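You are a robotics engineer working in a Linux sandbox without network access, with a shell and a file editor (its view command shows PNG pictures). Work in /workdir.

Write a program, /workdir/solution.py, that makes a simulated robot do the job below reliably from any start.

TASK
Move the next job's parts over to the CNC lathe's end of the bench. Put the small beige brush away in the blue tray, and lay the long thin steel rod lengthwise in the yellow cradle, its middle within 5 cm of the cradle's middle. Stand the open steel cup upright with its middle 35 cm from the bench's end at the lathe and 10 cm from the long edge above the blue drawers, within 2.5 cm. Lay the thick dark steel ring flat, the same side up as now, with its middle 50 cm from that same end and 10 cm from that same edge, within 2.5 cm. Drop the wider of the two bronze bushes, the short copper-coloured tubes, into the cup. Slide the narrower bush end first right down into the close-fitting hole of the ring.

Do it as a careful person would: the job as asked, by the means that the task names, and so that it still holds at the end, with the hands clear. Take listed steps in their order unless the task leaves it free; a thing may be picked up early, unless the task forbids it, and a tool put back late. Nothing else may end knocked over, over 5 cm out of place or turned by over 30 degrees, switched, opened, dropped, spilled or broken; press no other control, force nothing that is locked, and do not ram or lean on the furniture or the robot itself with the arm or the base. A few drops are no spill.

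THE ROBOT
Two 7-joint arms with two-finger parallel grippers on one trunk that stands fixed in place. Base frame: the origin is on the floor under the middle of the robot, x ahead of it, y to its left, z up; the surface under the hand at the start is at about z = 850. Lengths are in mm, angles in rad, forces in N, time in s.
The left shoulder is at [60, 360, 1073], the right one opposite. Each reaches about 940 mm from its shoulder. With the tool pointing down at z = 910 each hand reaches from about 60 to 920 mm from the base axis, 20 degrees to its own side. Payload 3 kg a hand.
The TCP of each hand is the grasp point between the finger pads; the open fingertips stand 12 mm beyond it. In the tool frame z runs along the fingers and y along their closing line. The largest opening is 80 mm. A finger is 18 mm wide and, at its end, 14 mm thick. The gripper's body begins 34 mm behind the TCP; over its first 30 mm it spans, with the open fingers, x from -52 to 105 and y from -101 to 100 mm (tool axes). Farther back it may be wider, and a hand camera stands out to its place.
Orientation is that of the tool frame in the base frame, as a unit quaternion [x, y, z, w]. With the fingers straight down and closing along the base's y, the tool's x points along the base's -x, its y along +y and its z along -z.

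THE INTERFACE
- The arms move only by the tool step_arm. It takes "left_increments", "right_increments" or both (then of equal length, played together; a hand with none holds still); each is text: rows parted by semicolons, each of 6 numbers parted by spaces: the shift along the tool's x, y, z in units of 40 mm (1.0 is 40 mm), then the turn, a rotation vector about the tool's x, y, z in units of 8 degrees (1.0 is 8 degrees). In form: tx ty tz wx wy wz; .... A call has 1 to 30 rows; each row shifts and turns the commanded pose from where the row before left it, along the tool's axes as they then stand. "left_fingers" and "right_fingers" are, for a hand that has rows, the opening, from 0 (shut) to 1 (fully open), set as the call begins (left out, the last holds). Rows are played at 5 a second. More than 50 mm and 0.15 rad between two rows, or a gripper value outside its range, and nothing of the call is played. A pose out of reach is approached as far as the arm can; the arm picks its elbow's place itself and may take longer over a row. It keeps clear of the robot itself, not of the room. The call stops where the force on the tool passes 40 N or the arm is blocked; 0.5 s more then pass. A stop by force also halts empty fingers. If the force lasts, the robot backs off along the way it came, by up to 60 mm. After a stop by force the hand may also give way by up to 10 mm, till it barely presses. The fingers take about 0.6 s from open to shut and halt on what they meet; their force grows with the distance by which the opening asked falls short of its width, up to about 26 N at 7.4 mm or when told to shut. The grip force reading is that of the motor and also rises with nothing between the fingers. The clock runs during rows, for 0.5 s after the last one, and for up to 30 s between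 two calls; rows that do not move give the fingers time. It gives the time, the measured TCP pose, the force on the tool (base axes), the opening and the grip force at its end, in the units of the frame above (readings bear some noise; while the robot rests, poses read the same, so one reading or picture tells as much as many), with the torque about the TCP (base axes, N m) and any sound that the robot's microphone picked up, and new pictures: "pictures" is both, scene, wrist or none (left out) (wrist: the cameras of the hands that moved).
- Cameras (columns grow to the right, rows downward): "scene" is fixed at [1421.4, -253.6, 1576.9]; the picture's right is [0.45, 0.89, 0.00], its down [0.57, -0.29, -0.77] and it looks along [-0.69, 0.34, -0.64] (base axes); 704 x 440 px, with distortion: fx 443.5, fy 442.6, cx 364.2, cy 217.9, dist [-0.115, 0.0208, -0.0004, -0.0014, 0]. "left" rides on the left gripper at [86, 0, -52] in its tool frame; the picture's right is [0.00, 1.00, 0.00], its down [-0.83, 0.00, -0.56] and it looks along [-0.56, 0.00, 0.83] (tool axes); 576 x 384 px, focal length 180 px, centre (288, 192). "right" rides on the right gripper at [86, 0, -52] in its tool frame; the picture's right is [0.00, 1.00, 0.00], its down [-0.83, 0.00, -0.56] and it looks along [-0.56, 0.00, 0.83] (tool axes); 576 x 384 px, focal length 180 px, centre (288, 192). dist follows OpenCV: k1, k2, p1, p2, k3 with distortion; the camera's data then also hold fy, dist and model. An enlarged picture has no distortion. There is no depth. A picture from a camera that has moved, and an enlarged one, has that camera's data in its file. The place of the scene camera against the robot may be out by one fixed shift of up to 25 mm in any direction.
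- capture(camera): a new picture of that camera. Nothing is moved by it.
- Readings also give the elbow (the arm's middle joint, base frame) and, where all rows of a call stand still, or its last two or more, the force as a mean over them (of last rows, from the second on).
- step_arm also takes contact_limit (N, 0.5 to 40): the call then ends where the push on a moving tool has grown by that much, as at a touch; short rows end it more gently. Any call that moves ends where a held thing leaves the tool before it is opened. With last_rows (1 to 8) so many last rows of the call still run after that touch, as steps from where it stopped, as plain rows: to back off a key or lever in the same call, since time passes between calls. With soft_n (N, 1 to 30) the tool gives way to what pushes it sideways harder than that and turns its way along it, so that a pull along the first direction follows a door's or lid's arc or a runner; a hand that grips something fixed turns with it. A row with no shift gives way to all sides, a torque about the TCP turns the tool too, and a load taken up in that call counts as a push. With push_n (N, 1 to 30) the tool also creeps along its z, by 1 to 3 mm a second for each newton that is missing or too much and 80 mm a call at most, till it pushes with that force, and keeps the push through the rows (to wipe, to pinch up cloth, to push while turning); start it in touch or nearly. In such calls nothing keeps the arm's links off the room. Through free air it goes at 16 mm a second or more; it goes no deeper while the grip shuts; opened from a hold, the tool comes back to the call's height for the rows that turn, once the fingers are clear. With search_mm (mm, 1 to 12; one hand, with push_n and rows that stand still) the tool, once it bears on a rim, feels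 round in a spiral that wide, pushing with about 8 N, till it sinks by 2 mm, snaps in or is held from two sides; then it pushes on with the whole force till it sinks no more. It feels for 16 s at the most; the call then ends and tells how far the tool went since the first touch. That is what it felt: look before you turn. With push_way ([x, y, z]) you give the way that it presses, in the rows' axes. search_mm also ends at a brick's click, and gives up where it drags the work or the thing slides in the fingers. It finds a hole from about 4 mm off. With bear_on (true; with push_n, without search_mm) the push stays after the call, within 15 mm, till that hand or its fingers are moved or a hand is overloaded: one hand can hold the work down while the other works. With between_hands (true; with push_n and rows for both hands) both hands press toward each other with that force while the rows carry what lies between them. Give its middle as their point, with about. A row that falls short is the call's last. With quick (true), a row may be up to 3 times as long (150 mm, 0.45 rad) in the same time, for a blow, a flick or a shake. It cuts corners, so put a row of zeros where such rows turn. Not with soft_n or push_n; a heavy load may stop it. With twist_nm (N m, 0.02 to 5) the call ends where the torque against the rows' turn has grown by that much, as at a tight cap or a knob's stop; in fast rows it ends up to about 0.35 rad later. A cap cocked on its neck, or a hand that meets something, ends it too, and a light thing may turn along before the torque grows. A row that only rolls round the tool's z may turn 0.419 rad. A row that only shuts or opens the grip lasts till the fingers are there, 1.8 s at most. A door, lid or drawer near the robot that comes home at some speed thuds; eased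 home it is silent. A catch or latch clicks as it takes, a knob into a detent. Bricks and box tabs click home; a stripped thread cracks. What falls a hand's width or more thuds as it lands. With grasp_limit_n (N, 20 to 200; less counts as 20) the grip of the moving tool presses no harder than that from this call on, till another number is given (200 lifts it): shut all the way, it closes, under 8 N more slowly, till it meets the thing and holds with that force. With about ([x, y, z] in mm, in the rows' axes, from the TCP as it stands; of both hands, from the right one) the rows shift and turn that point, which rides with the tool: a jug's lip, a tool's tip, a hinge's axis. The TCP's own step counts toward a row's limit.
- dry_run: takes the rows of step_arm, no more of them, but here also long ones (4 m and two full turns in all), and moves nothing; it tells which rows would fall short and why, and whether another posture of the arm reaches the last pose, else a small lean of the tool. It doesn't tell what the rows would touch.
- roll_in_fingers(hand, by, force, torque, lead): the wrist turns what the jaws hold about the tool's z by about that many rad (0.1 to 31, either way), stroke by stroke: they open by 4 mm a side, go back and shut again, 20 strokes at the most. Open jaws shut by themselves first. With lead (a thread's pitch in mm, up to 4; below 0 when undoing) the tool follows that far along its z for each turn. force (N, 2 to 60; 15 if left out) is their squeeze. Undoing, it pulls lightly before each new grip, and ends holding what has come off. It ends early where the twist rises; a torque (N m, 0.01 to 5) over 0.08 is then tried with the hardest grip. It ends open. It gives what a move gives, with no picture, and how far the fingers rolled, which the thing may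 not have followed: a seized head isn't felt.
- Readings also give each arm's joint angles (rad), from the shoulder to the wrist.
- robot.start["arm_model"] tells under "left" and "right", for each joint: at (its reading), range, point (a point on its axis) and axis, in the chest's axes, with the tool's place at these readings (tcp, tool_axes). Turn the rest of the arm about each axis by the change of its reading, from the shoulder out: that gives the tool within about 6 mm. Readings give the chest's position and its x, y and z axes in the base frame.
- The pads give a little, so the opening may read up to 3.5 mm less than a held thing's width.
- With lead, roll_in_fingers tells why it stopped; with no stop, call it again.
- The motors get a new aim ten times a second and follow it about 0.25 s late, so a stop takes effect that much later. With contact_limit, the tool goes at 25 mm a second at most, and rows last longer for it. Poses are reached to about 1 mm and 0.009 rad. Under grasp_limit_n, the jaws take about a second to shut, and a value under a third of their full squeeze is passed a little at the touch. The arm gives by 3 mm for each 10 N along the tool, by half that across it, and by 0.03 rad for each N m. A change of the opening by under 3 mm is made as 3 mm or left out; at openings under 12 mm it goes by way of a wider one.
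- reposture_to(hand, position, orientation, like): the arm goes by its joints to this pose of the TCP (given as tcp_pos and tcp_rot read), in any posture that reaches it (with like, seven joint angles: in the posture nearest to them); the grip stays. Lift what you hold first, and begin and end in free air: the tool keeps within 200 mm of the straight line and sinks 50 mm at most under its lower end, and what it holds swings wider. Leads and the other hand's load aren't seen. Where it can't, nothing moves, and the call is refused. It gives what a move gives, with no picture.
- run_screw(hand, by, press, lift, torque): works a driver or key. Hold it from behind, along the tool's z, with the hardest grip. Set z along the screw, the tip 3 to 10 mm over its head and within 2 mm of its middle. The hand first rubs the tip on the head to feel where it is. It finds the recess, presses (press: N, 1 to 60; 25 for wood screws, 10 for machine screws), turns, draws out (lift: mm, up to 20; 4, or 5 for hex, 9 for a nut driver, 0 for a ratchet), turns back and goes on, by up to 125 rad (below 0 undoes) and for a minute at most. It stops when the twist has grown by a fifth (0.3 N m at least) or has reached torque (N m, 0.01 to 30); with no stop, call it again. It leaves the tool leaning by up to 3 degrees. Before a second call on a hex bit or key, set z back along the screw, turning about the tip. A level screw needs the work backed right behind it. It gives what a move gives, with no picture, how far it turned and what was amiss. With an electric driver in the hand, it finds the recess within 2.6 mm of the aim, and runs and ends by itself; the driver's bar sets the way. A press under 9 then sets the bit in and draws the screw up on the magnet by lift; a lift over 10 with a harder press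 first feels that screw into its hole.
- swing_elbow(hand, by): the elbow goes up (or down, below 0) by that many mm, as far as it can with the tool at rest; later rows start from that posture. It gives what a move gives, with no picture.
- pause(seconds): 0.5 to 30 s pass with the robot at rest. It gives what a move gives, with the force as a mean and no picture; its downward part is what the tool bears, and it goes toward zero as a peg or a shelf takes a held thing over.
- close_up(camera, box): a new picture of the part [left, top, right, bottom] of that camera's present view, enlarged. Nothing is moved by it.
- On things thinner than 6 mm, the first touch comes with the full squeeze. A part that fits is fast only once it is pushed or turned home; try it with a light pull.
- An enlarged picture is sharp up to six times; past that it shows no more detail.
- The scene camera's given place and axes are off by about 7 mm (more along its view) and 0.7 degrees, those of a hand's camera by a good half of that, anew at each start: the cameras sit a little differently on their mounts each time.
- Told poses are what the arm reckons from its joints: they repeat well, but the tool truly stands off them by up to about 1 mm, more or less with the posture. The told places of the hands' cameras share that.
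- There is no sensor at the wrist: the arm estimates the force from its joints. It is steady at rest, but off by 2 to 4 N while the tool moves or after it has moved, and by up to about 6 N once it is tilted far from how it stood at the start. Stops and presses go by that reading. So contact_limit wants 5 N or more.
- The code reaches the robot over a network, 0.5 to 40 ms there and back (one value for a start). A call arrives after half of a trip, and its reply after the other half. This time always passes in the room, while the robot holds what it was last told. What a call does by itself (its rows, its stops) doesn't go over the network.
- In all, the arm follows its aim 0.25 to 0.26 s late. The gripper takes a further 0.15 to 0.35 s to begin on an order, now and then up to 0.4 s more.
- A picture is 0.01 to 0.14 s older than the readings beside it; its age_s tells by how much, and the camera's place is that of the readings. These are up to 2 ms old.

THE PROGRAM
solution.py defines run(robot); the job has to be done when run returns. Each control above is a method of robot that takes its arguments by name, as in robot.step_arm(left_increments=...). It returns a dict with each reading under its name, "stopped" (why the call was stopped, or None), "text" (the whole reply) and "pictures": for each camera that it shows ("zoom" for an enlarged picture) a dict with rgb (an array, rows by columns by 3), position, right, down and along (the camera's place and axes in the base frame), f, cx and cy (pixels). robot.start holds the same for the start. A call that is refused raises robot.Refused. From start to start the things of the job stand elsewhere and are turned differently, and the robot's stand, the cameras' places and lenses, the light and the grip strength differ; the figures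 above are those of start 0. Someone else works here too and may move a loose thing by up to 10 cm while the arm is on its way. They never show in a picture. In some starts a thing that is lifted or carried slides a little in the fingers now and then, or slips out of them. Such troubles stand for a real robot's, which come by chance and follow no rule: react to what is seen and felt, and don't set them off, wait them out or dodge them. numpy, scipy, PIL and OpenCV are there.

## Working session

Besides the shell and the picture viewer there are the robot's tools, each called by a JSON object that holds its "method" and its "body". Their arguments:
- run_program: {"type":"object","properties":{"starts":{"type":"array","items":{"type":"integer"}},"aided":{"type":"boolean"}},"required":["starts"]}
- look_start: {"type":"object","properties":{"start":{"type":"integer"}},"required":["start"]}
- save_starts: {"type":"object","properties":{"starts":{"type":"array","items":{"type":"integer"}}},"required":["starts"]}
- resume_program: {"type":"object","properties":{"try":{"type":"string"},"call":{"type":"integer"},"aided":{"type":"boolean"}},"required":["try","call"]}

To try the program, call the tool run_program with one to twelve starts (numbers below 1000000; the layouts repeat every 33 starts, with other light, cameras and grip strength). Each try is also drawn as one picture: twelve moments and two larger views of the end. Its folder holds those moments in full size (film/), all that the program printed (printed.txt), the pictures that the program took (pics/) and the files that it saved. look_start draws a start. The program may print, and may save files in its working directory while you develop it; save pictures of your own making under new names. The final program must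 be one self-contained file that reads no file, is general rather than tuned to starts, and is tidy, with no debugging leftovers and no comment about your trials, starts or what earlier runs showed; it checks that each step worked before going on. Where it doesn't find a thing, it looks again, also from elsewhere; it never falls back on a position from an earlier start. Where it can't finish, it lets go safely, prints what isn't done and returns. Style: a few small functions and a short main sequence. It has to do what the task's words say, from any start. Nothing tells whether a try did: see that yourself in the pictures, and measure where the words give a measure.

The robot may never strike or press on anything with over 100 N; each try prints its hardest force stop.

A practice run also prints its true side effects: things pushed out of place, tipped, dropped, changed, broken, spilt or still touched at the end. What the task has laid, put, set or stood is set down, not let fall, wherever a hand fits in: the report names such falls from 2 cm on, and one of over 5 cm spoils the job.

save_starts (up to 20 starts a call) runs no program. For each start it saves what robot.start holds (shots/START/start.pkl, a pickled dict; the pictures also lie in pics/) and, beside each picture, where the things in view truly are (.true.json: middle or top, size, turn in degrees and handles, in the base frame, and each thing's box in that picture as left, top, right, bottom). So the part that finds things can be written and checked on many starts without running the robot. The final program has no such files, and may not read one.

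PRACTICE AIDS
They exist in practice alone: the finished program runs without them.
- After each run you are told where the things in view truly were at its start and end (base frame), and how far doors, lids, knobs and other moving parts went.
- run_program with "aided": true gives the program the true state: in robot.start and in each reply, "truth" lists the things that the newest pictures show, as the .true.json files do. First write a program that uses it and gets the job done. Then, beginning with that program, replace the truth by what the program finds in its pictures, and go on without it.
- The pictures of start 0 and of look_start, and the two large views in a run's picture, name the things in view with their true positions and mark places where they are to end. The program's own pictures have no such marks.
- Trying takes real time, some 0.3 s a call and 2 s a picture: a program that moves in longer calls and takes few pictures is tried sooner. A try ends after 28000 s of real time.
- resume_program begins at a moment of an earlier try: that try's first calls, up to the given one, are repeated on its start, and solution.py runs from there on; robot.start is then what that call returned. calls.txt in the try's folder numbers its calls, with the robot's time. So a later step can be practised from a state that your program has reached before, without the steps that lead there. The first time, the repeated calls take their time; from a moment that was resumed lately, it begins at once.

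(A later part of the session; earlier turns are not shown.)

{"method": "run_program", "body": {"starts": [30,31,32,53,54,55,56,57,58,59]}}

```text
start 30: the program ran to its end; ended at 454 s after 203 calls; force stops 0; side effects: none; picture: runs/050_start30/film.png
truly, at the start (base frame, mm): small hand brush middle [790.0, -150.0, 877.0], turned 0.0 degrees; bush tray top [944.0, 203.0, 854.0], turned -114.0 degrees; long drift middle [706.0, 512.0, 858.0], turned 85.0 degrees; yellow cradle seat top [790.0, -150.0, 877.0], turned -90.0 degrees; steel housing middle [594.0, -27.0, 880.0], turned 55.0 degrees; bench front strip top [645.0, 150.0, 850.0], turned -90.0 degrees; ring gauge middle [695.0, 105.0, 862.0], turned -92.0 degrees; large bronze bush middle [667.0, 328.0, 867.0], turned 91.0 degrees; small bronze bush middle [582.0, 286.0, 867.0], turned -122.0 degrees; ring gauge bore top [695.0, 105.0, 850.0], turned -92.0 degrees; yellow cradle middle [790.0, -150.0, 881.0], turned -90.0 degrees; turret index button middle [600.0, -562.0, 1078.0], slid to -0.0 (shut 0.0, open 4.0); lathe emergency stop middle [440.0, -545.0, 1205.0], slid to 0.0 (shut 0.0, open 7.0); spindle jog button middle [500.0, -562.0, 1078.0], slid to -0.0 (shut 0.0, open 4.0); chuck button middle [700.0, -562.0, 1078.0], slid to -0.0 (shut 0.0, open 4.0); right bench drawer middle [697.0, -167.0, 734.0], slid to 0.0 (shut 0.0, open 400.0)
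truly, at the end (base frame, mm): small hand brush middle [949.0, 202.0, 871.0], turned -30.0 degrees; bush tray top [944.0, 203.0, 854.0], turned -114.0 degrees; long drift middle [791.0, -142.0, 868.0], turned 91.0 degrees; yellow cradle seat top [790.0, -150.0, 877.0], turned -90.0 degrees; steel housing middle [620.0, -199.0, 880.0], turned 40.0 degrees; bench front strip top [645.0, 150.0, 850.0], turned -90.0 degrees; ring gauge middle [621.0, -45.0, 862.0], turned -90.0 degrees; large bronze bush middle [620.0, -198.0, 875.0], turned 19.0 degrees; small bronze bush middle [622.0, -45.0, 867.0], turned -123.0 degrees; ring gauge bore top [621.0, -45.0, 850.0], turned -90.0 degrees; lube button middle [400.0, -562.0, 1078.0], slid to -0.0 (shut 0.0, open 4.0); lathe emergency stop middle [440.0, -545.0, 1205.0], slid to 0.0 (shut 0.0, open 7.0); spindle jog button middle [500.0, -562.0, 1078.0], slid to -0.0 (shut 0.0, open 4.0); turret index button middle [600.0, -562.0, 1078.0], slid to -0.0 (shut 0.0, open 4.0)
truly, parts that move: turret index button slides from 0 (shut) to 4 (open) mm: -0 at the start, -0 to -0 on the way, -0 at the end; lathe emergency stop slides from 0 (shut) to 7 (open) mm: 0 at the start, 0 to 0 on the way, 0 at the end; spindle jog button slides from 0 (shut) to 4 (open) mm: -0 at the start, -0 to -0 on the way, -0 at the end; chuck button slides from 0 (shut) to 4 (open) mm: -0 at the start, -0 to -0 on the way, -0 at the end; right bench drawer slides from 0 (shut) to 400 (open) mm: 0 at the start, 0 to 0 on the way, 0 at the end; cycle stop button slides from 0 (shut) to 4 (open) mm: -0 at the start, -0 to -0 on the way, -0 at the end; lube button slides from 0 (shut) to 4 (open) mm: -0 at the start, -0 to -0 on the way, -0 at the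 end; kitchen scale tare button slides from 0 (shut) to 2 (open) mm: -0 at the start, -0 to -0 on the way, -0 at the end
Trying again, as the rod was lost on the way.
Trying again, as the wide bush was lost on the way.

start 31: the program ran to its end; ended at 530 s after 231 calls; force stops 0; side effects: none; picture: runs/050_start31/film.png
truly, at the start (base frame, mm): small hand brush middle [790.0, -250.0, 877.0], turned 0.0 degrees; bush tray top [911.0, 253.0, 854.0], turned -36.0 degrees; long drift middle [556.0, 297.0, 858.0], turned 102.0 degrees; yellow cradle seat top [790.0, -250.0, 877.0], turned -90.0 degrees; steel housing middle [612.0, -213.0, 880.0], turned 79.0 degrees; bench front strip top [645.0, 50.0, 850.0], turned -90.0 degrees; ring gauge middle [715.0, 10.0, 862.0], turned 84.0 degrees; large bronze bush middle [758.0, 106.0, 867.0], turned -115.0 degrees; small bronze bush middle [647.0, 256.0, 867.0], turned -35.0 degrees; ring gauge bore top [715.0, 10.0, 850.0], turned 84.0 degrees; yellow cradle middle [790.0, -250.0, 881.0], turned -90.0 degrees
truly, at the end (base frame, mm): small hand brush middle [909.0, 264.0, 871.0], turned -12.0 degrees; bush tray top [911.0, 253.0, 854.0], turned -36.0 degrees; long drift middle [790.0, -251.0, 868.0], turned 90.0 degrees; yellow cradle seat top [790.0, -250.0, 877.0], turned -90.0 degrees; steel housing middle [620.0, -297.0, 880.0], turned 64.0 degrees; bench front strip top [645.0, 50.0, 850.0], turned -90.0 degrees; ring gauge middle [611.0, -144.0, 862.0], turned 87.0 degrees; large bronze bush middle [619.0, -296.0, 875.0], turned -160.0 degrees; small bronze bush middle [611.0, -145.0, 867.0], turned -61.0 degrees; ring gauge bore top [611.0, -144.0, 850.0], turned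 87.0 degrees; lathe emergency stop middle [440.0, -645.0, 1205.0], slid to 0.0 (shut 0.0, open 7.0); lube button middle [400.0, -662.0, 1078.0], slid to -0.0 (shut 0.0, open 4.0); spindle jog button middle [500.0, -662.0, 1078.0], slid to -0.0 (shut 0.0, open 4.0); turret index button middle [600.0, -662.0, 1078.0], slid to -0.0 (shut 0.0, open 4.0); work light switch middle [610.0, -657.0, 1208.0], turned to 30.0 degrees (shut -30.0, open 30.0)
truly, parts that move: right bench drawer slides from 0 (shut) to 400 (open) mm: 0 at the start, 0 to 0 on the way, 0 at the end; turret index button slides from 0 (shut) to 4 (open) mm: -0 at the start, -0 to -0 on the way, -0 at the end; chuck button slides from 0 (shut) to 4 (open) mm: -0 at the start, -0 to -0 on the way, -0 at the end; work light switch turns from -30 (shut) to 30 (open) degrees: 30 at the start, 30 to 30 on the way, 30 at the end; spindle jog button slides from 0 (shut) to 4 (open) mm: -0 at the start, -0 to -0 on the way, -0 at the end; lathe emergency stop slides from 0 (shut) to 7 (open) mm: 0 at the start, 0 to 0 on the way, 0 at the end; lube button slides from 0 (shut) to 4 (open) mm: -0 at the start, -0 to -0 on the way, -0 at the end; kitchen scale tare button slides from 0 (shut) to 2 (open) mm: -0 at the start, -0 to -0 on the way, -0 at the end
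Trying again, as the narrow bush does not go in.

start 32: the program ran to its end; ended at 510 s after 223 calls; force stops 0; side effects: none; picture: runs/050_start32/film.png
truly, at the start (base frame, mm): small hand brush middle [790.0, -200.0, 877.0], turned 0.0 degrees; bush tray top [874.0, 259.0, 854.0], turned -35.0 degrees; long drift middle [660.0, 468.0, 858.0], turned -15.0 degrees; yellow cradle seat top [790.0, -200.0, 877.0], turned -90.0 degrees; steel housing middle [636.0, 153.0, 880.0], turned -70.0 degrees; bench front strip top [645.0, 100.0, 850.0], turned -90.0 degrees; ring gauge middle [720.0, 24.0, 862.0], turned 109.0 degrees; large bronze bush middle [656.0, 328.0, 867.0], turned 163.0 degrees; small bronze bush middle [596.0, 297.0, 867.0], turned -32.0 degrees; ring gauge bore top [720.0, 24.0, 850.0], turned 109.0 degrees
truly, at the end (base frame, mm): small hand brush middle [859.0, 268.0, 871.0], turned 13.0 degrees; bush tray top [874.0, 259.0, 854.0], turned -35.0 degrees; long drift middle [790.0, -206.0, 868.0], turned -90.0 degrees; yellow cradle seat top [790.0, -200.0, 877.0], turned -90.0 degrees; steel housing middle [621.0, -247.0, 880.0], turned -99.0 degrees; bench front strip top [645.0, 100.0, 850.0], turned -90.0 degrees; ring gauge middle [616.0, -100.0, 862.0], turned 83.0 degrees; large bronze bush middle [621.0, -249.0, 875.0], turned 133.0 degrees; small bronze bush middle [615.0, -100.0, 867.0], turned -96.0 degrees; ring gauge bore top [616.0, -100.0, 850.0], turned 83.0 degrees; lube button middle [400.0, -612.0, 1078.0], slid to -0.0 (shut 0.0, open 4.0); lathe emergency stop middle [440.0, -595.0, 1205.0], slid to 0.0 (shut 0.0, open 7.0); spindle jog button middle [500.0, -612.0, 1078.0],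 slid to -0.0 (shut 0.0, open 4.0); turret index button middle [600.0, -612.0, 1078.0], slid to -0.0 (shut 0.0, open 4.0); work light switch middle [610.0, -607.0, 1208.0], turned to 30.0 degrees (shut -30.0, open 30.0); chuck button middle [700.0, -612.0, 1078.0], slid to -0.0 (shut 0.0, open 4.0)
truly, parts that move: turret index button slides from 0 (shut) to 4 (open) mm: -0 at the start, -0 to -0 on the way, -0 at the end; chuck button slides from 0 (shut) to 4 (open) mm: -0 at the start, -0 to -0 on the way, -0 at the end; work light switch turns from -30 (shut) to 30 (open) degrees: 30 at the start, 30 to 30 on the way, 30 at the end; spindle jog button slides from 0 (shut) to 4 (open) mm: -0 at the start, -0 to -0 on the way, -0 at the end; cycle stop button slides from 0 (shut) to 4 (open) mm: -0 at the start, -0 to -0 on the way, -0 at the end; right bench drawer slides from 0 (shut) to 400 (open) mm: 0 at the start, 0 to 0 on the way, 0 at the end; lube button slides from 0 (shut) to 4 (open) mm: -0 at the start, -0 to -0 on the way, -0 at the end; lathe emergency stop slides from 0 (shut) to 7 (open) mm: 0 at the start, 0 to 0 on the way, 0 at the end

start 53: the program ran to its end; ended at 576 s after 246 calls; force stops 0; side effects: none; picture: runs/050_start53/film.png
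truly, at the start (base frame, mm): small hand brush middle [790.0, -250.0, 877.0], turned 0.0 degrees; bush tray top [853.0, 41.0, 854.0], turned -115.0 degrees; long drift middle [705.0, 221.0, 858.0], turned -90.0 degrees; yellow cradle seat top [790.0, -250.0, 877.0], turned -90.0 degrees; steel housing middle [612.0, 236.0, 880.0], turned 161.0 degrees; bench front strip top [645.0, 50.0, 850.0], turned -90.0 degrees; ring gauge middle [633.0, 22.0, 862.0], turned 91.0 degrees; large bronze bush middle [680.0, 110.0, 867.0], turned -90.0 degrees; small bronze bush middle [621.0, -63.0, 867.0], turned 36.0 degrees; ring gauge bore top [633.0, 22.0, 850.0], turned 91.0 degrees; yellow cradle middle [790.0, -250.0, 881.0], turned -90.0 degrees
truly, at the end (base frame, mm): small hand brush middle [855.0, 40.0, 871.0], turned -20.0 degrees; bush tray top [853.0, 41.0, 854.0], turned -115.0 degrees; long drift middle [790.0, -255.0, 868.0], turned -90.0 degrees; yellow cradle seat top [790.0, -250.0, 877.0], turned -90.0 degrees; steel housing middle [622.0, -298.0, 880.0], turned 101.0 degrees; bench front strip top [645.0, 50.0, 850.0], turned -90.0 degrees; ring gauge middle [613.0, -147.0, 862.0], turned 90.0 degrees; large bronze bush middle [622.0, -298.0, 875.0], turned -119.0 degrees; small bronze bush middle [613.0, -147.0, 867.0], turned -69.0 degrees; ring gauge bore top [613.0, -147.0, 850.0], turned 90.0 degrees; lathe emergency stop middle [440.0, -645.0, 1205.0], slid to 0.0 (shut 0.0, open 7.0); lube button middle [400.0, -662.0, 1078.0], slid to -0.0 (shut 0.0, open 4.0); spindle jog button middle [500.0, -662.0, 1078.0], slid to -0.0 (shut 0.0, open 4.0); turret index button middle [600.0, -662.0, 1078.0], slid to -0.0 (shut 0.0, open 4.0); work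 light switch middle [610.0, -657.0, 1208.0], turned to 30.0 degrees (shut -30.0, open 30.0)
truly, parts that move: right bench drawer slides from 0 (shut) to 400 (open) mm: 0 at the start, 0 to 0 on the way, 0 at the end; turret index button slides from 0 (shut) to 4 (open) mm: -0 at the start, -0 to -0 on the way, -0 at the end; chuck button slides from 0 (shut) to 4 (open) mm: -0 at the start, -0 to -0 on the way, -0 at the end; work light switch turns from -30 (shut) to 30 (open) degrees: 30 at the start, 30 to 30 on the way, 30 at the end; spindle jog button slides from 0 (shut) to 4 (open) mm: -0 at the start, -0 to -0 on the way, -0 at the end; lathe emergency stop slides from 0 (shut) to 7 (open) mm: 0 at the start, 0 to 0 on the way, 0 at the end; lube button slides from 0 (shut) to 4 (open) mm: -0 at the start, -0 to -0 on the way, -0 at the end; kitchen scale tare button slides from 0 (shut) to 2 (open) mm: -0 at the start, -0 to -0 on the way, -0 at the end
Trying again, as the narrow bush does not go in.

start 54: the program ran to its end; ended at 507 s after 225 calls; force stops 0; side effects: none; picture: runs/050_start54/film.png
truly, at the start (base frame, mm): small hand brush middle [790.0, -200.0, 877.0], turned 0.0 degrees; bush tray top [916.0, 161.0, 854.0], turned 117.0 degrees; long drift middle [687.0, 386.0, 858.0], turned -172.0 degrees; yellow cradle seat top [790.0, -200.0, 877.0], turned -90.0 degrees; steel housing middle [590.0, 235.0, 880.0], turned -18.0 degrees; bench front strip top [645.0, 100.0, 850.0], turned -90.0 degrees; ring gauge middle [575.0, -128.0, 862.0], turned 9.0 degrees; large bronze bush middle [703.0, 187.0, 867.0], turned 2.0 degrees; small bronze bush middle [555.0, 153.0, 867.0], turned 158.0 degrees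; ring gauge bore top [575.0, -128.0, 850.0], turned 9.0 degrees; yellow cradle middle [790.0, -200.0, 881.0], turned -90.0 degrees
truly, at the end (base frame, mm): small hand brush middle [921.0, 170.0, 871.0], turned 141.0 degrees; bush tray top [916.0, 161.0, 854.0], turned 117.0 degrees; long drift middle [789.0, -205.0, 868.0], turned -90.0 degrees; yellow cradle seat top [790.0, -200.0, 877.0], turned -90.0 degrees; steel housing middle [620.0, -248.0, 880.0], turned -47.0 degrees; bench front strip top [645.0, 100.0, 850.0], turned -90.0 degrees; ring gauge middle [617.0, -95.0, 862.0], turned 39.0 degrees; large bronze bush middle [620.0, -249.0, 875.0], turned -13.0 degrees; small bronze bush middle [617.0, -95.0, 867.0], turned 152.0 degrees; ring gauge bore top [617.0, -95.0, 850.0], turned 39.0 degrees; lube button middle [400.0, -612.0, 1078.0], slid to -0.0 (shut 0.0, open 4.0); spindle jog button middle [500.0, -612.0, 1078.0], slid to -0.0 (shut 0.0, open 4.0); turret index button middle [600.0, -612.0, 1078.0], slid to -0.0 (shut 0.0, open 4.0); chuck button middle [700.0, -612.0, 1078.0], slid to -0.0 (shut 0.0, open 4.0)
truly, parts that move: turret index button slides from 0 (shut) to 4 (open) mm: -0 at the start, -0 to -0 on the way, -0 at the end; chuck button slides from 0 (shut) to 4 (open) mm: -0 at the start, -0 to -0 on the way, -0 at the end; spindle jog button slides from 0 (shut) to 4 (open) mm: -0 at the start, -0 to -0 on the way, -0 at the end; right bench drawer slides from 0 (shut) to 400 (open) mm: 0 at the start, 0 to 0 on the way, 0 at the end; cycle stop button slides from 0 (shut) to 4 (open) mm: -0 at the start, -0 to -0 on the way, -0 at the end; lube button slides from 0 (shut) to 4 (open) mm: -0 at the start, -0 to -0 on the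 way, -0 at the end; kitchen scale tare button slides from 0 (shut) to 2 (open) mm: -0 at the start, -0 to -0 on the way, -0 at the end; left bench drawer slides from 0 (shut) to 400 (open) mm: 0 at the start, 0 to 0 on the way, 0 at the end

start 55: the program ran to its end; ended at 512 s after 224 calls; force stops 0; side effects: none; picture: runs/050_start55/film.png
truly, at the start (base frame, mm): small hand brush middle [790.0, -150.0, 877.0], turned 0.0 degrees; bush tray top [872.0, 284.0, 854.0], turned 177.0 degrees; long drift middle [695.0, 530.0, 858.0], turned 94.0 degrees; yellow cradle seat top [790.0, -150.0, 877.0], turned -90.0 degrees; steel housing middle [616.0, -15.0, 880.0], turned -178.0 degrees; bench front strip top [645.0, 150.0, 850.0], turned -90.0 degrees; ring gauge middle [602.0, 103.0, 862.0], turned -153.0 degrees; large bronze bush middle [637.0, 305.0, 867.0], turned -99.0 degrees; small bronze bush middle [543.0, 368.0, 867.0], turned -115.0 degrees; ring gauge bore top [602.0, 103.0, 850.0], turned -153.0 degrees; yellow cradle middle [790.0, -150.0, 881.0], turned -90.0 degrees; lathe emergency stop middle [440.0, -545.0, 1205.0], slid to 0.0 (shut 0.0, open 7.0); turret index button middle [600.0, -562.0, 1078.0], slid to -0.0 (shut 0.0, open 4.0); spindle jog button middle [500.0, -562.0, 1078.0], slid to -0.0 (shut 0.0, open 4.0); lube button middle [400.0, -562.0, 1078.0], slid to -0.0 (shut 0.0, open 4.0); right bench drawer middle [697.0, -167.0, 734.0], slid to 0.0 (shut 0.0, open 400.0)
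truly, at the end (base frame, mm): small hand brush middle [873.0, 292.0, 871.0], turned -159.0 degrees; bush tray top [872.0, 284.0, 854.0], turned 177.0 degrees; long drift middle [790.0, -141.0, 868.0], turned 90.0 degrees; yellow cradle seat top [790.0, -150.0, 877.0], turned -90.0 degrees; steel housing middle [620.0, -199.0, 880.0], turned 167.0 degrees; bench front strip top [645.0, 150.0, 850.0], turned -90.0 degrees; ring gauge middle [621.0, -45.0, 862.0], turned -168.0 degrees; large bronze bush middle [620.0, -198.0, 875.0], turned -98.0 degrees; small bronze bush middle [621.0, -46.0, 867.0], turned -130.0 degrees; ring gauge bore top [621.0, -45.0, 850.0], turned -168.0 degrees; lube button middle [400.0, -562.0, 1078.0], slid to -0.0 (shut 0.0, open 4.0); lathe emergency stop middle [440.0, -545.0, 1205.0], slid to 0.0 (shut 0.0, open 7.0); spindle jog button middle [500.0, -562.0, 1078.0], slid to -0.0 (shut 0.0, open 4.0); turret index button middle [600.0, -562.0, 1078.0], slid to -0.0 (shut 0.0, open 4.0); chuck button middle [700.0, -562.0, 1078.0], slid to -0.0 (shut 0.0, open 4.0)
truly, parts that move: lathe emergency stop slides from 0 (shut) to 7 (open) mm: 0 at the start, 0 to 0 on the way, 0 at the end; turret index button slides from 0 (shut) to 4 (open) mm: -0 at the start, -0 to -0 on the way, -0 at the end; spindle jog button slides from 0 (shut) to 4 (open) mm: -0 at the start, -0 to -0 on the way, -0 at the end; lube button slides from 0 (shut) to 4 (open) mm: -0 at the start, -0 to -0 on the way, -0 at the end; right bench drawer slides from 0 (shut) to 400 (open) mm: 0 at the start, 0 to 0 on the way, 0 at the end; cycle stop button slides from 0 (shut) to 4 (open) mm: -0 at the start, -0 to -0 on the way, -0 at the end; kitchen scale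 tare button slides from 0 (shut) to 2 (open) mm: -0 at the start, -0 to -0 on the way, -0 at the end; left bench drawer slides from 0 (shut) to 400 (open) mm: 0 at the start, 0 to 0 on the way, 0 at the end
Trying again, as the brush was lost on the way.
Trying again, as the rod was lost on the way.

start 56: the program ran to its end; ended at 488 s after 211 calls; force stops 0; side effects: none; picture: runs/050_start56/film.png
truly, at the start (base frame, mm): small hand brush middle [790.0, -200.0, 877.0], turned 0.0 degrees; bush tray top [853.0, 163.0, 854.0], turned 76.0 degrees; long drift middle [610.0, 393.0, 858.0], turned -23.0 degrees; yellow cradle seat top [790.0, -200.0, 877.0], turned -90.0 degrees; steel housing middle [560.0, -63.0, 880.0], turned -25.0 degrees; bench front strip top [645.0, 100.0, 850.0], turned -90.0 degrees; ring gauge middle [706.0, 78.0, 862.0], turned -91.0 degrees; large bronze bush middle [641.0, 212.0, 867.0], turned 16.0 degrees; small bronze bush middle [625.0, 66.0, 867.0], turned -65.0 degrees; ring gauge bore top [706.0, 78.0, 850.0], turned -91.0 degrees; lathe emergency stop middle [440.0, -595.0, 1205.0], slid to 0.0 (shut 0.0, open 7.0); yellow cradle middle [790.0, -200.0, 881.0], turned -90.0 degrees; work light switch middle [610.0, -607.0, 1208.0], turned to 30.0 degrees (shut -30.0, open 30.0); spindle jog button middle [500.0, -612.0, 1078.0], slid to -0.0 (shut 0.0, open 4.0); blue bush tray middle [853.0, 163.0, 865.0], turned 76.0 degrees; turret index button middle [600.0, -612.0, 1078.0], slid to -0.0 (shut 0.0, open 4.0)
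truly, at the end (base frame, mm): small hand brush middle [854.0, 162.0, 871.0], turned -8.0 degrees; bush tray top [853.0, 163.0, 854.0], turned 76.0 degrees; long drift middle [790.0, -196.0, 868.0], turned 90.0 degrees; yellow cradle seat top [790.0, -200.0, 877.0], turned -90.0 degrees; steel housing middle [620.0, -251.0, 880.0], turned -40.0 degrees; bench front strip top [645.0, 100.0, 850.0], turned -90.0 degrees; ring gauge middle [616.0, -97.0, 862.0], turned -92.0 degrees; large bronze bush middle [621.0, -252.0, 875.0], turned -59.0 degrees; small bronze bush middle [617.0, -97.0, 867.0], turned -53.0 degrees; ring gauge bore top [616.0, -97.0, 850.0], turned -92.0 degrees; lube button middle [400.0, -612.0, 1078.0], slid to -0.0 (shut 0.0, open 4.0); lathe emergency stop middle [440.0, -595.0, 1205.0], slid to 0.0 (shut 0.0, open 7.0); spindle jog button middle [500.0, -612.0, 1078.0], slid to -0.0 (shut 0.0, open 4.0); turret index button middle [600.0, -612.0, 1078.0], slid to -0.0 (shut 0.0, open 4.0); work light switch middle [610.0, -607.0, 1208.0], turned to 30.0 degrees (shut -30.0, open 30.0); chuck button middle [700.0, -612.0, 1078.0], slid to -0.0 (shut 0.0, open 4.0)
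truly, parts that move: lathe emergency stop slides from 0 (shut) to 7 (open) mm: 0 at the start, 0 to 0 on the way, 0 at the end; work light switch turns from -30 (shut) to 30 (open) degrees: 30 at the start, 30 to 30 on the way, 30 at the end; spindle jog button slides from 0 (shut) to 4 (open) mm: -0 at the start, -0 to -0 on the way, -0 at the end; turret index button slides from 0 (shut) to 4 (open) mm: -0 at the start, -0 to -0 on the way, -0 at the end; lube button slides from 0 (shut) to 4 (open) mm: -0 at the start, -0 to -0 on the way, -0 at the end; chuck button slides from 0 (shut) to 4 (open) mm: -0 at the start, -0 to -0 on the way, -0 at the end; right bench drawer slides from 0 (shut) to 400 (open) mm: 0 at the start, 0 to 0 on the way, 0 at the end; kitchen scale tare button slides from 0 (shut) to 2 (open) mm: -0 at the start, -0 to -0 on the way, -0 at the end

start 57: the program ran to its end; ended at 518 s after 232 calls; force stops 0; side effects: none; picture: runs/050_start57/film.png
truly, at the start (base frame, mm): small hand brush middle [790.0, -200.0, 877.0], turned 0.0 degrees; bush tray top [924.0, 337.0, 854.0], turned 169.0 degrees; long drift middle [693.0, 470.0, 858.0], turned -174.0 degrees; yellow cradle seat top [790.0, -200.0, 877.0], turned -90.0 degrees; steel housing middle [589.0, -87.0, 880.0], turned -127.0 degrees; bench front strip top [645.0, 100.0, 850.0], turned -90.0 degrees; ring gauge middle [742.0, 77.0, 862.0], turned 20.0 degrees; large bronze bush middle [646.0, 238.0, 867.0], turned 144.0 degrees; small bronze bush middle [583.0, 247.0, 867.0], turned 21.0 degrees; ring gauge bore top [742.0, 77.0, 850.0], turned 20.0 degrees; yellow cradle middle [790.0, -200.0, 881.0], turned -90.0 degrees; work light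 switch middle [610.0, -607.0, 1208.0], turned to 30.0 degrees (shut -30.0, open 30.0)
truly, at the end (base frame, mm): small hand brush middle [910.0, 347.0, 871.0], turned -167.0 degrees; bush tray top [924.0, 337.0, 854.0], turned 169.0 degrees; long drift middle [790.0, -208.0, 868.0], turned -90.0 degrees; yellow cradle seat top [790.0, -200.0, 877.0], turned -90.0 degrees; steel housing middle [621.0, -248.0, 880.0], turned -141.0 degrees; bench front strip top [645.0, 100.0, 850.0], turned -90.0 degrees; ring gauge middle [616.0, -102.0, 862.0], turned 19.0 degrees; large bronze bush middle [622.0, -248.0, 875.0], turned 129.0 degrees; small bronze bush middle [616.0, -102.0, 867.0], turned -24.0 degrees; ring gauge bore top [616.0, -102.0, 850.0], turned 19.0 degrees; lube button middle [400.0, -612.0, 1078.0], slid to -0.0 (shut 0.0, open 4.0); lathe emergency stop middle [440.0, -595.0, 1205.0], slid to 0.0 (shut 0.0, open 7.0); spindle jog button middle [500.0, -612.0, 1078.0], slid to -0.0 (shut 0.0, open 4.0); turret index button middle [600.0, -612.0, 1078.0], slid to -0.0 (shut 0.0, open 4.0); work light switch middle [610.0, -607.0, 1208.0], turned to 30.0 degrees (shut -30.0, open 30.0); chuck button middle [700.0, -612.0, 1078.0], slid to -0.0 (shut 0.0, open 4.0)
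truly, parts that move: work light switch turns from -30 (shut) to 30 (open) degrees: 30 at the start, 30 to 30 on the way, 30 at the end; turret index button slides from 0 (shut) to 4 (open) mm: -0 at the start, -0 to -0 on the way, -0 at the end; chuck button slides from 0 (shut) to 4 (open) mm: -0 at the start, -0 to -0 on the way, -0 at the end; spindle jog button slides from 0 (shut) to 4 (open) mm: -0 at the start, -0 to -0 on the way, -0 at the end; cycle stop button slides from 0 (shut) to 4 (open) mm: -0 at the start, -0 to -0 on the way, -0 at the end; lube button slides from 0 (shut) to 4 (open) mm: -0 at the start, -0 to -0 on the way, -0 at the end; lathe emergency stop slides from 0 (shut) to 7 (open) mm: 0 at the start, 0 to 0 on the way, 0 at the end; kitchen scale tare button slides from 0 (shut) to 2 (open) mm: -0 at the start, -0 to -0 on the way, -0 at the end

start 58: the program ran to its end; ended at 468 s after 205 calls; force stops 0; side effects: none; picture: runs/050_start58/film.png
truly, at the start (base frame, mm): small hand brush middle [790.0, -200.0, 877.0], turned 0.0 degrees; bush tray top [910.0, 137.0, 854.0], turned -55.0 degrees; long drift middle [742.0, 249.0, 858.0], turned -93.0 degrees; yellow cradle seat top [790.0, -200.0, 877.0], turned -90.0 degrees; steel housing middle [598.0, -180.0, 880.0], turned 96.0 degrees; bench front strip top [645.0, 100.0, 850.0], turned -90.0 degrees; ring gauge middle [634.0, -43.0, 862.0], turned -127.0 degrees; large bronze bush middle [648.0, 294.0, 867.0], turned -69.0 degrees; small bronze bush middle [623.0, 137.0, 867.0], turned 13.0 degrees; ring gauge bore top [634.0, -43.0, 850.0], turned -127.0 degrees; work light switch middle [610.0, -607.0, 1208.0], turned to 30.0 degrees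 (shut -30.0, open 30.0); lathe emergency stop middle [440.0, -595.0, 1205.0], slid to 0.0 (shut 0.0, open 7.0); turret index button middle [600.0, -612.0, 1078.0], slid to -0.0 (shut 0.0, open 4.0); spindle jog button middle [500.0, -612.0, 1078.0], slid to -0.0 (shut 0.0, open 4.0); speed dial middle [750.0, -607.0, 1208.0], turned to 0.0 degrees (shut -50.0, open 50.0); chuck button middle [700.0, -612.0, 1078.0], slid to -0.0 (shut 0.0, open 4.0)
truly, at the end (base frame, mm): small hand brush middle [907.0, 155.0, 871.0], turned -31.0 degrees; bush tray top [910.0, 137.0, 854.0], turned -55.0 degrees; long drift middle [790.0, -192.0, 868.0], turned 90.0 degrees; yellow cradle seat top [790.0, -200.0, 877.0], turned -90.0 degrees; steel housing middle [620.0, -246.0, 880.0], turned 96.0 degrees; bench front strip top [645.0, 100.0, 850.0], turned -90.0 degrees; ring gauge middle [617.0, -92.0, 862.0], turned -113.0 degrees; large bronze bush middle [621.0, -246.0, 875.0], turned -174.0 degrees; small bronze bush middle [617.0, -92.0, 867.0], turned 10.0 degrees; ring gauge bore top [617.0, -92.0, 850.0], turned -113.0 degrees; lube button middle [400.0, -612.0, 1078.0], slid to -0.0 (shut 0.0, open 4.0); lathe emergency stop middle [440.0, -595.0, 1205.0], slid to 0.0 (shut 0.0, open 7.0); spindle jog button middle [500.0, -612.0, 1078.0], slid to -0.0 (shut 0.0, open 4.0); turret index button middle [600.0, -612.0, 1078.0], slid to -0.0 (shut 0.0, open 4.0); work light switch middle [610.0, -607.0, 1208.0], turned to 30.0 degrees (shut -30.0, open 30.0); warm-up button middle [560.0, -612.0, 1418.0], slid to -0.0 (shut 0.0, open 4.0)
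truly, parts that move: work light switch turns from -30 (shut) to 30 (open) degrees: 30 at the start, 30 to 30 on the way, 30 at the end; lathe emergency stop slides from 0 (shut) to 7 (open) mm: 0 at the start, 0 to 0 on the way, 0 at the end; turret index button slides from 0 (shut) to 4 (open) mm: -0 at the start, -0 to -0 on the way, -0 at the end; spindle jog button slides from 0 (shut) to 4 (open) mm: -0 at the start, -0 to -0 on the way, -0 at the end; speed dial turns from -50 (shut) to 50 (open) degrees: 0 at the start, 0 to 0 on the way, 0 at the end; chuck button slides from 0 (shut) to 4 (open) mm: -0 at the start, -0 to -0 on the way, -0 at the end; right bench drawer slides from 0 (shut) to 400 (open) mm: 0 at the start, 0 to 0 on the way, 0 at the end; lube button slides from 0 (shut) to 4 (open) mm: -0 at the start, -0 to -0 on the way, -0 at the end

start 59: the program ran to its end; ended at 800 s after 387 calls; force stops 0; side effects: none; picture: runs/050_start59/film.png
truly, at the start (base frame, mm): small hand brush middle [790.0, -150.0, 877.0], turned 0.0 degrees; bush tray top [938.0, 263.0, 854.0], turned -29.0 degrees; long drift middle [685.0, 399.0, 858.0], turned 4.0 degrees; yellow cradle seat top [790.0, -150.0, 877.0], turned -90.0 degrees; steel housing middle [673.0, 72.0, 880.0], turned -174.0 degrees; bench front strip top [645.0, 150.0, 850.0], turned -90.0 degrees; ring gauge middle [570.0, 217.0, 862.0], turned 143.0 degrees; large bronze bush middle [774.0, 213.0, 867.0], turned -149.0 degrees; small bronze bush middle [660.0, 335.0, 867.0], turned -68.0 degrees; ring gauge bore top [570.0, 217.0, 850.0], turned 143.0 degrees; yellow cradle middle [790.0, -150.0, 881.0], turned -90.0 degrees; work light switch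 middle [610.0, -557.0, 1208.0], turned to 30.0 degrees (shut -30.0, open 30.0); chuck button middle [700.0, -562.0, 1078.0], slid to -0.0 (shut 0.0, open 4.0); turret index button middle [600.0, -562.0, 1078.0], slid to -0.0 (shut 0.0, open 4.0); right bench drawer middle [697.0, -167.0, 734.0], slid to 0.0 (shut 0.0, open 400.0); cycle stop button middle [800.0, -562.0, 1078.0], slid to -0.0 (shut 0.0, open 4.0)
truly, at the end (base frame, mm): small hand brush middle [928.0, 278.0, 871.0], turned -18.0 degrees; bush tray top [938.0, 263.0, 854.0], turned -29.0 degrees; long drift middle [164.0, 101.0, 54.0], turned 156.0 degrees; yellow cradle seat top [790.0, -150.0, 877.0], turned -90.0 degrees; steel housing middle [622.0, -198.0, 880.0], turned -144.0 degrees; bench front strip top [645.0, 150.0, 850.0], turned -90.0 degrees; ring gauge middle [624.0, -45.0, 862.0], turned 144.0 degrees; large bronze bush middle [622.0, -198.0, 875.0], turned -180.0 degrees; small bronze bush middle [624.0, -45.0, 867.0], turned -87.0 degrees; ring gauge bore top [624.0, -45.0, 850.0], turned 144.0 degrees; lube button middle [400.0, -562.0, 1078.0], slid to -0.0 (shut 0.0, open 4.0); lathe emergency stop middle [440.0, -545.0, 1205.0], slid to 0.0 (shut 0.0, open 7.0); spindle jog button middle [500.0, -562.0, 1078.0], slid to -0.0 (shut 0.0, open 4.0); turret index button middle [600.0, -562.0, 1078.0], slid to -0.0 (shut 0.0, open 4.0); work light switch middle [610.0, -557.0, 1208.0], turned to 30.0 degrees (shut -30.0, open 30.0); chuck button middle [700.0, -562.0, 1078.0], slid to -0.0 (shut 0.0, open 4.0)
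truly, parts that move: work light switch turns from -30 (shut) to 30 (open) degrees: 30 at the start, 30 to 30 on the way, 30 at the end; chuck button slides from 0 (shut) to 4 (open) mm: -0 at the start, -0 to -0 on the way, -0 at the end; turret index button slides from 0 (shut) to 4 (open) mm: -0 at the start, -0 to -0 on the way, -0 at the end; right bench drawer slides from 0 (shut) to 400 (open) mm: 0 at the start, 0 to 0 on the way, 0 at the end; cycle stop button slides from 0 (shut) to 4 (open) mm: -0 at the start, -0 to -0 on the way, -0 at the end; spindle jog button slides from 0 (shut) to 4 (open) mm: -0 at the start, -0 to -0 on the way, -0 at the end; lube button slides from 0 (shut) to 4 (open) mm: -0 at the start, -0 to -0 on the way, -0 at the end; lathe emergency stop slides from 0 (shut) to 7 (open) mm: 0 at the start, 0 to 0 on the way, 0 at the end
Trying again, as the rod was lost on the way.
Trying again, as the ring was lost on the way.
Not done: the rod was not found
```

```bash
cd /workdir; ls; ls runs | tail -15; cmp solution.py dev/final_candidate3.py && echo same; cat runs/050_start59/printed.txt; cat runs/050_start59/calls.txt | head -120
```

```text
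dev
dev_backup_0708
dev_backup_1400
dev_backup_1550
dev_backup_1700
dev_backup_2010
pics
runs
shots
solution.py
start0
047_start244
047_start245
047_start246
048_start241
049_start26
050_start30
050_start31
050_start32
050_start53
050_start54
050_start55
050_start56
050_start57
050_start58
050_start59
same
Trying again, as the rod was lost on the way.
Trying again, as the ring was lost on the way.
Not done: the rod was not found
1 1.8 s step_arm
2 2.6 s reposture_to
3 4.5 s step_arm
4 4.5 s capture
5 7.4 s step_arm
6 8.2 s reposture_to
7 10.9 s step_arm
8 10.9 s capture
9 16.0 s step_arm
10 16.1 s capture
11 21.6 s step_arm
12 21.6 s capture
13 26.8 s step_arm
14 26.8 s capture
15 32.4 s step_arm
16 33.5 s reposture_to
17 38.6 s step_arm
18 38.6 s capture
19 44.2 s step_arm
20 44.3 s capture
21 49.0 s step_arm
22 49.0 s capture
23 53.3 s step_arm
24 53.3 s capture
25 56.5 s step_arm
26 56.5 s capture
27 60.4 s step_arm
28 60.4 s capture
29 62.9 s step_arm
30 65.8 s step_arm
31 67.9 s step_arm
32 69.1 s step_arm
33 75.8 s step_arm
34 82.3 s step_arm
35 83.0 s step_arm
36 83.0 s capture
37 85.8 s step_arm
38 89.5 s step_arm
39 91.7 s step_arm
40 94.0 s step_arm
41 95.7 s step_arm
42 95.7 s capture
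43 98.4 s step_arm
44 102.5 s step_arm
45 103.7 s reposture_to
46 107.0 s step_arm
47 107.0 s capture
48 111.1 s step_arm
49 111.1 s capture
50 113.5 s step_arm
51 116.4 s step_arm
52 118.3 s step_arm
53 120.0 s step_arm
54 126.5 s step_arm
55 133.0 s step_arm
56 139.5 s step_arm
57 145.4 s step_arm
58 145.4 s capture
59 148.8 s step_arm
60 152.6 s step_arm
61 153.9 s step_arm
62 156.0 s step_arm
63 158.4 s step_arm
64 159.9 s step_arm
65 159.9 s capture
66 162.6 s step_arm
67 165.1 s step_arm
68 165.1 s capture
69 169.4 s step_arm
70 169.4 s capture
71 171.2 s step_arm
72 174.2 s step_arm
73 175.9 s step_arm
74 178.6 s step_arm
75 178.6 s capture
76 185.4 s step_arm
77 191.9 s step_arm
78 195.1 s step_arm
79 195.1 s capture
80 198.3 s step_arm
81 201.6 s step_arm
82 202.9 s step_arm
83 204.7 s step_arm
84 207.2 s step_arm
85 208.7 s step_arm
86 208.7 s capture
87 213.2 s step_arm
88 214.5 s reposture_to
89 218.4 s step_arm
90 218.4 s capture
91 223.0 s step_arm
92 223.1 s capture
93 225.3 s step_arm
94 228.2 s step_arm
95 229.9 s step_arm
96 232.2 s step_arm
97 233.6 s step_arm
98 235.5 s step_arm
99 235.6 s capture
100 240.6 s step_arm
101 241.4 s reposture_to
102 244.5 s step_arm
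103 244.5 s capture
104 249.2 s step_arm
105 249.2 s capture
106 256.9 s step_arm
107 257.6 s step_arm
108 257.6 s capture
109 261.8 s step_arm
110 262.8 s reposture_to
111 265.5 s step_arm
112 265.5 s capture
113 268.4 s step_arm
114 268.4 s capture
115 271.9 s step_arm
116 271.9 s capture
117 273.9 s step_arm
118 273.9 s capture
119 278.5 s step_arm
120 279.3 s reposture_to
```

View /workdir/runs/050_start59/film.png

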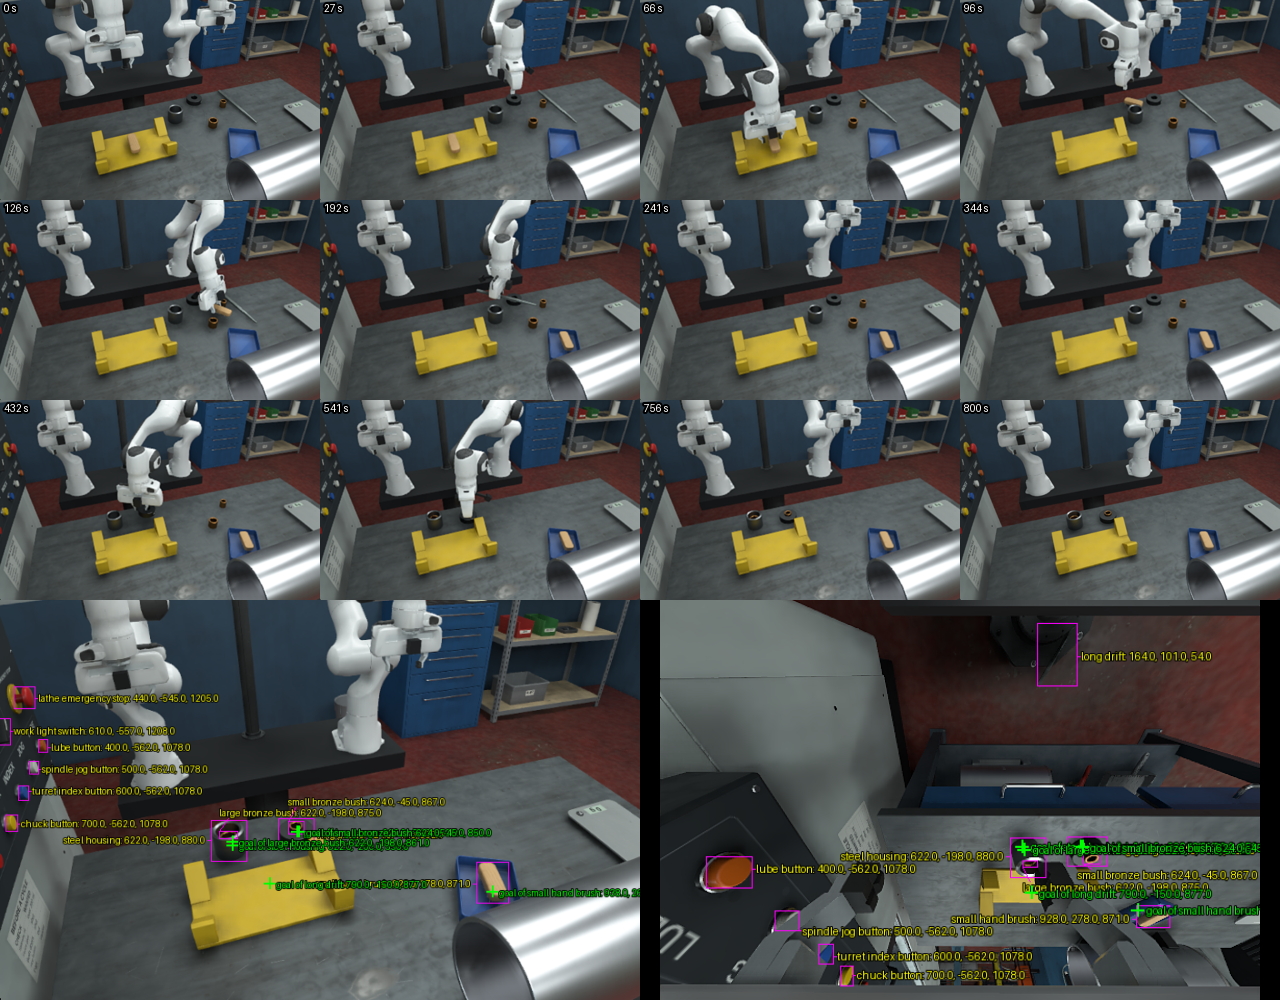

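```bash
cd /workdir; ls runs/050_start59 runs/050_start59/film; ls runs/050_start59/pics | head -80; ls dev; cat dev/build.sh
```

```text
runs/050_start59:
calls.txt
film
film.png
pics
printed.txt
solution.py

runs/050_start59/film:
00_0s.png
01_27s.png
02_66s.png
03_96s.png
04_126s.png
05_192s.png
06_241s.png
07_344s.png
08_432s.png
09_541s.png
10_756s.png
11_800s.png
000_left.json
000_left.png
000_right.json
000_right.png
000_scene.json
000_scene.png
004_right.json
004_right.png
009_left.json
009_left.png
012_left.json
012_left.png
015_left.json
015_left.png
018_left.json
018_left.png
024_right.json
024_right.png
027_right.json
027_right.png
029_right.json
029_right.png
032_right.json
032_right.png
034_right.json
034_right.png
037_right.json
037_right.png
048_right.json
048_right.png
056_right.json
056_right.png
062_left.json
062_left.png
065_left.json
065_left.png
077_left.json
077_left.png
086_left.json
086_left.png
089_left.json
089_left.png
092_left.json
092_left.png
098_left.json
098_left.png
103_left.json
103_left.png
111_left.json
111_left.png
116_right.json
116_right.png
118_right.json
118_right.png
126_right.json
126_right.png
131_left.json
131_left.png
133_left.json
133_left.png
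137_left.json
137_left.png
141_right.json
141_right.png
143_right.json
143_right.png
146_right.json
146_right.png
148_right.json
148_right.png
152_left.json
152_left.png
154_left.json
154_left.png
157_left.json
157_left.png
159_left.json
159_left.png
161_left.json
161_left.png
base.py
base2.py
build.sh
camstat.py
clip_stat.py
colours.py
corner_test.py
crop.py
crop2.py
data.py
drag_test.py
e1.py
e2.py
e3.py
e4.py
ed.py
errs.py
ev.py
false_tip.py
final_candidate1.py
final_candidate2.py
final_candidate3.py
fuzz_drag.py
fuzz_plan.py
fuzz_tip.py
hand.py
hooks.py
lib.py
log.sh
m1.png
m2.png
mont.py
oracle.pkl
oracle.py
p1_core.py
p2_things.py
p3_cell.py
p3_sight.py
p3_truth.py
p4_job.py
plan_test.py
rect.py
replay.py
route_test.py
slips.py
stance_test.py
str_test.py
survey_test.py
tab.py
wb_test.py
x_b.py
x_corner.py
x_data.py
x_drop.py
x_drop2.py
x_ins.py
x_ins2.py
x_ins3.py
x_only.py
x_peek.py
x_press.py
x_probe.py
x_r.py
x_roll.py
x_tip.py
x_true.py
#!/bin/bash
cd /workdir; cat dev/p1_core.py dev/p2_things.py dev/p3_sight.py dev/p3_cell.py dev/p4_job.py "$@" > solution.py; python3 -m pyflakes solution.py 2>/dev/null; python3 -c "import ast;ast.parse(open('solution.py').read())"
```

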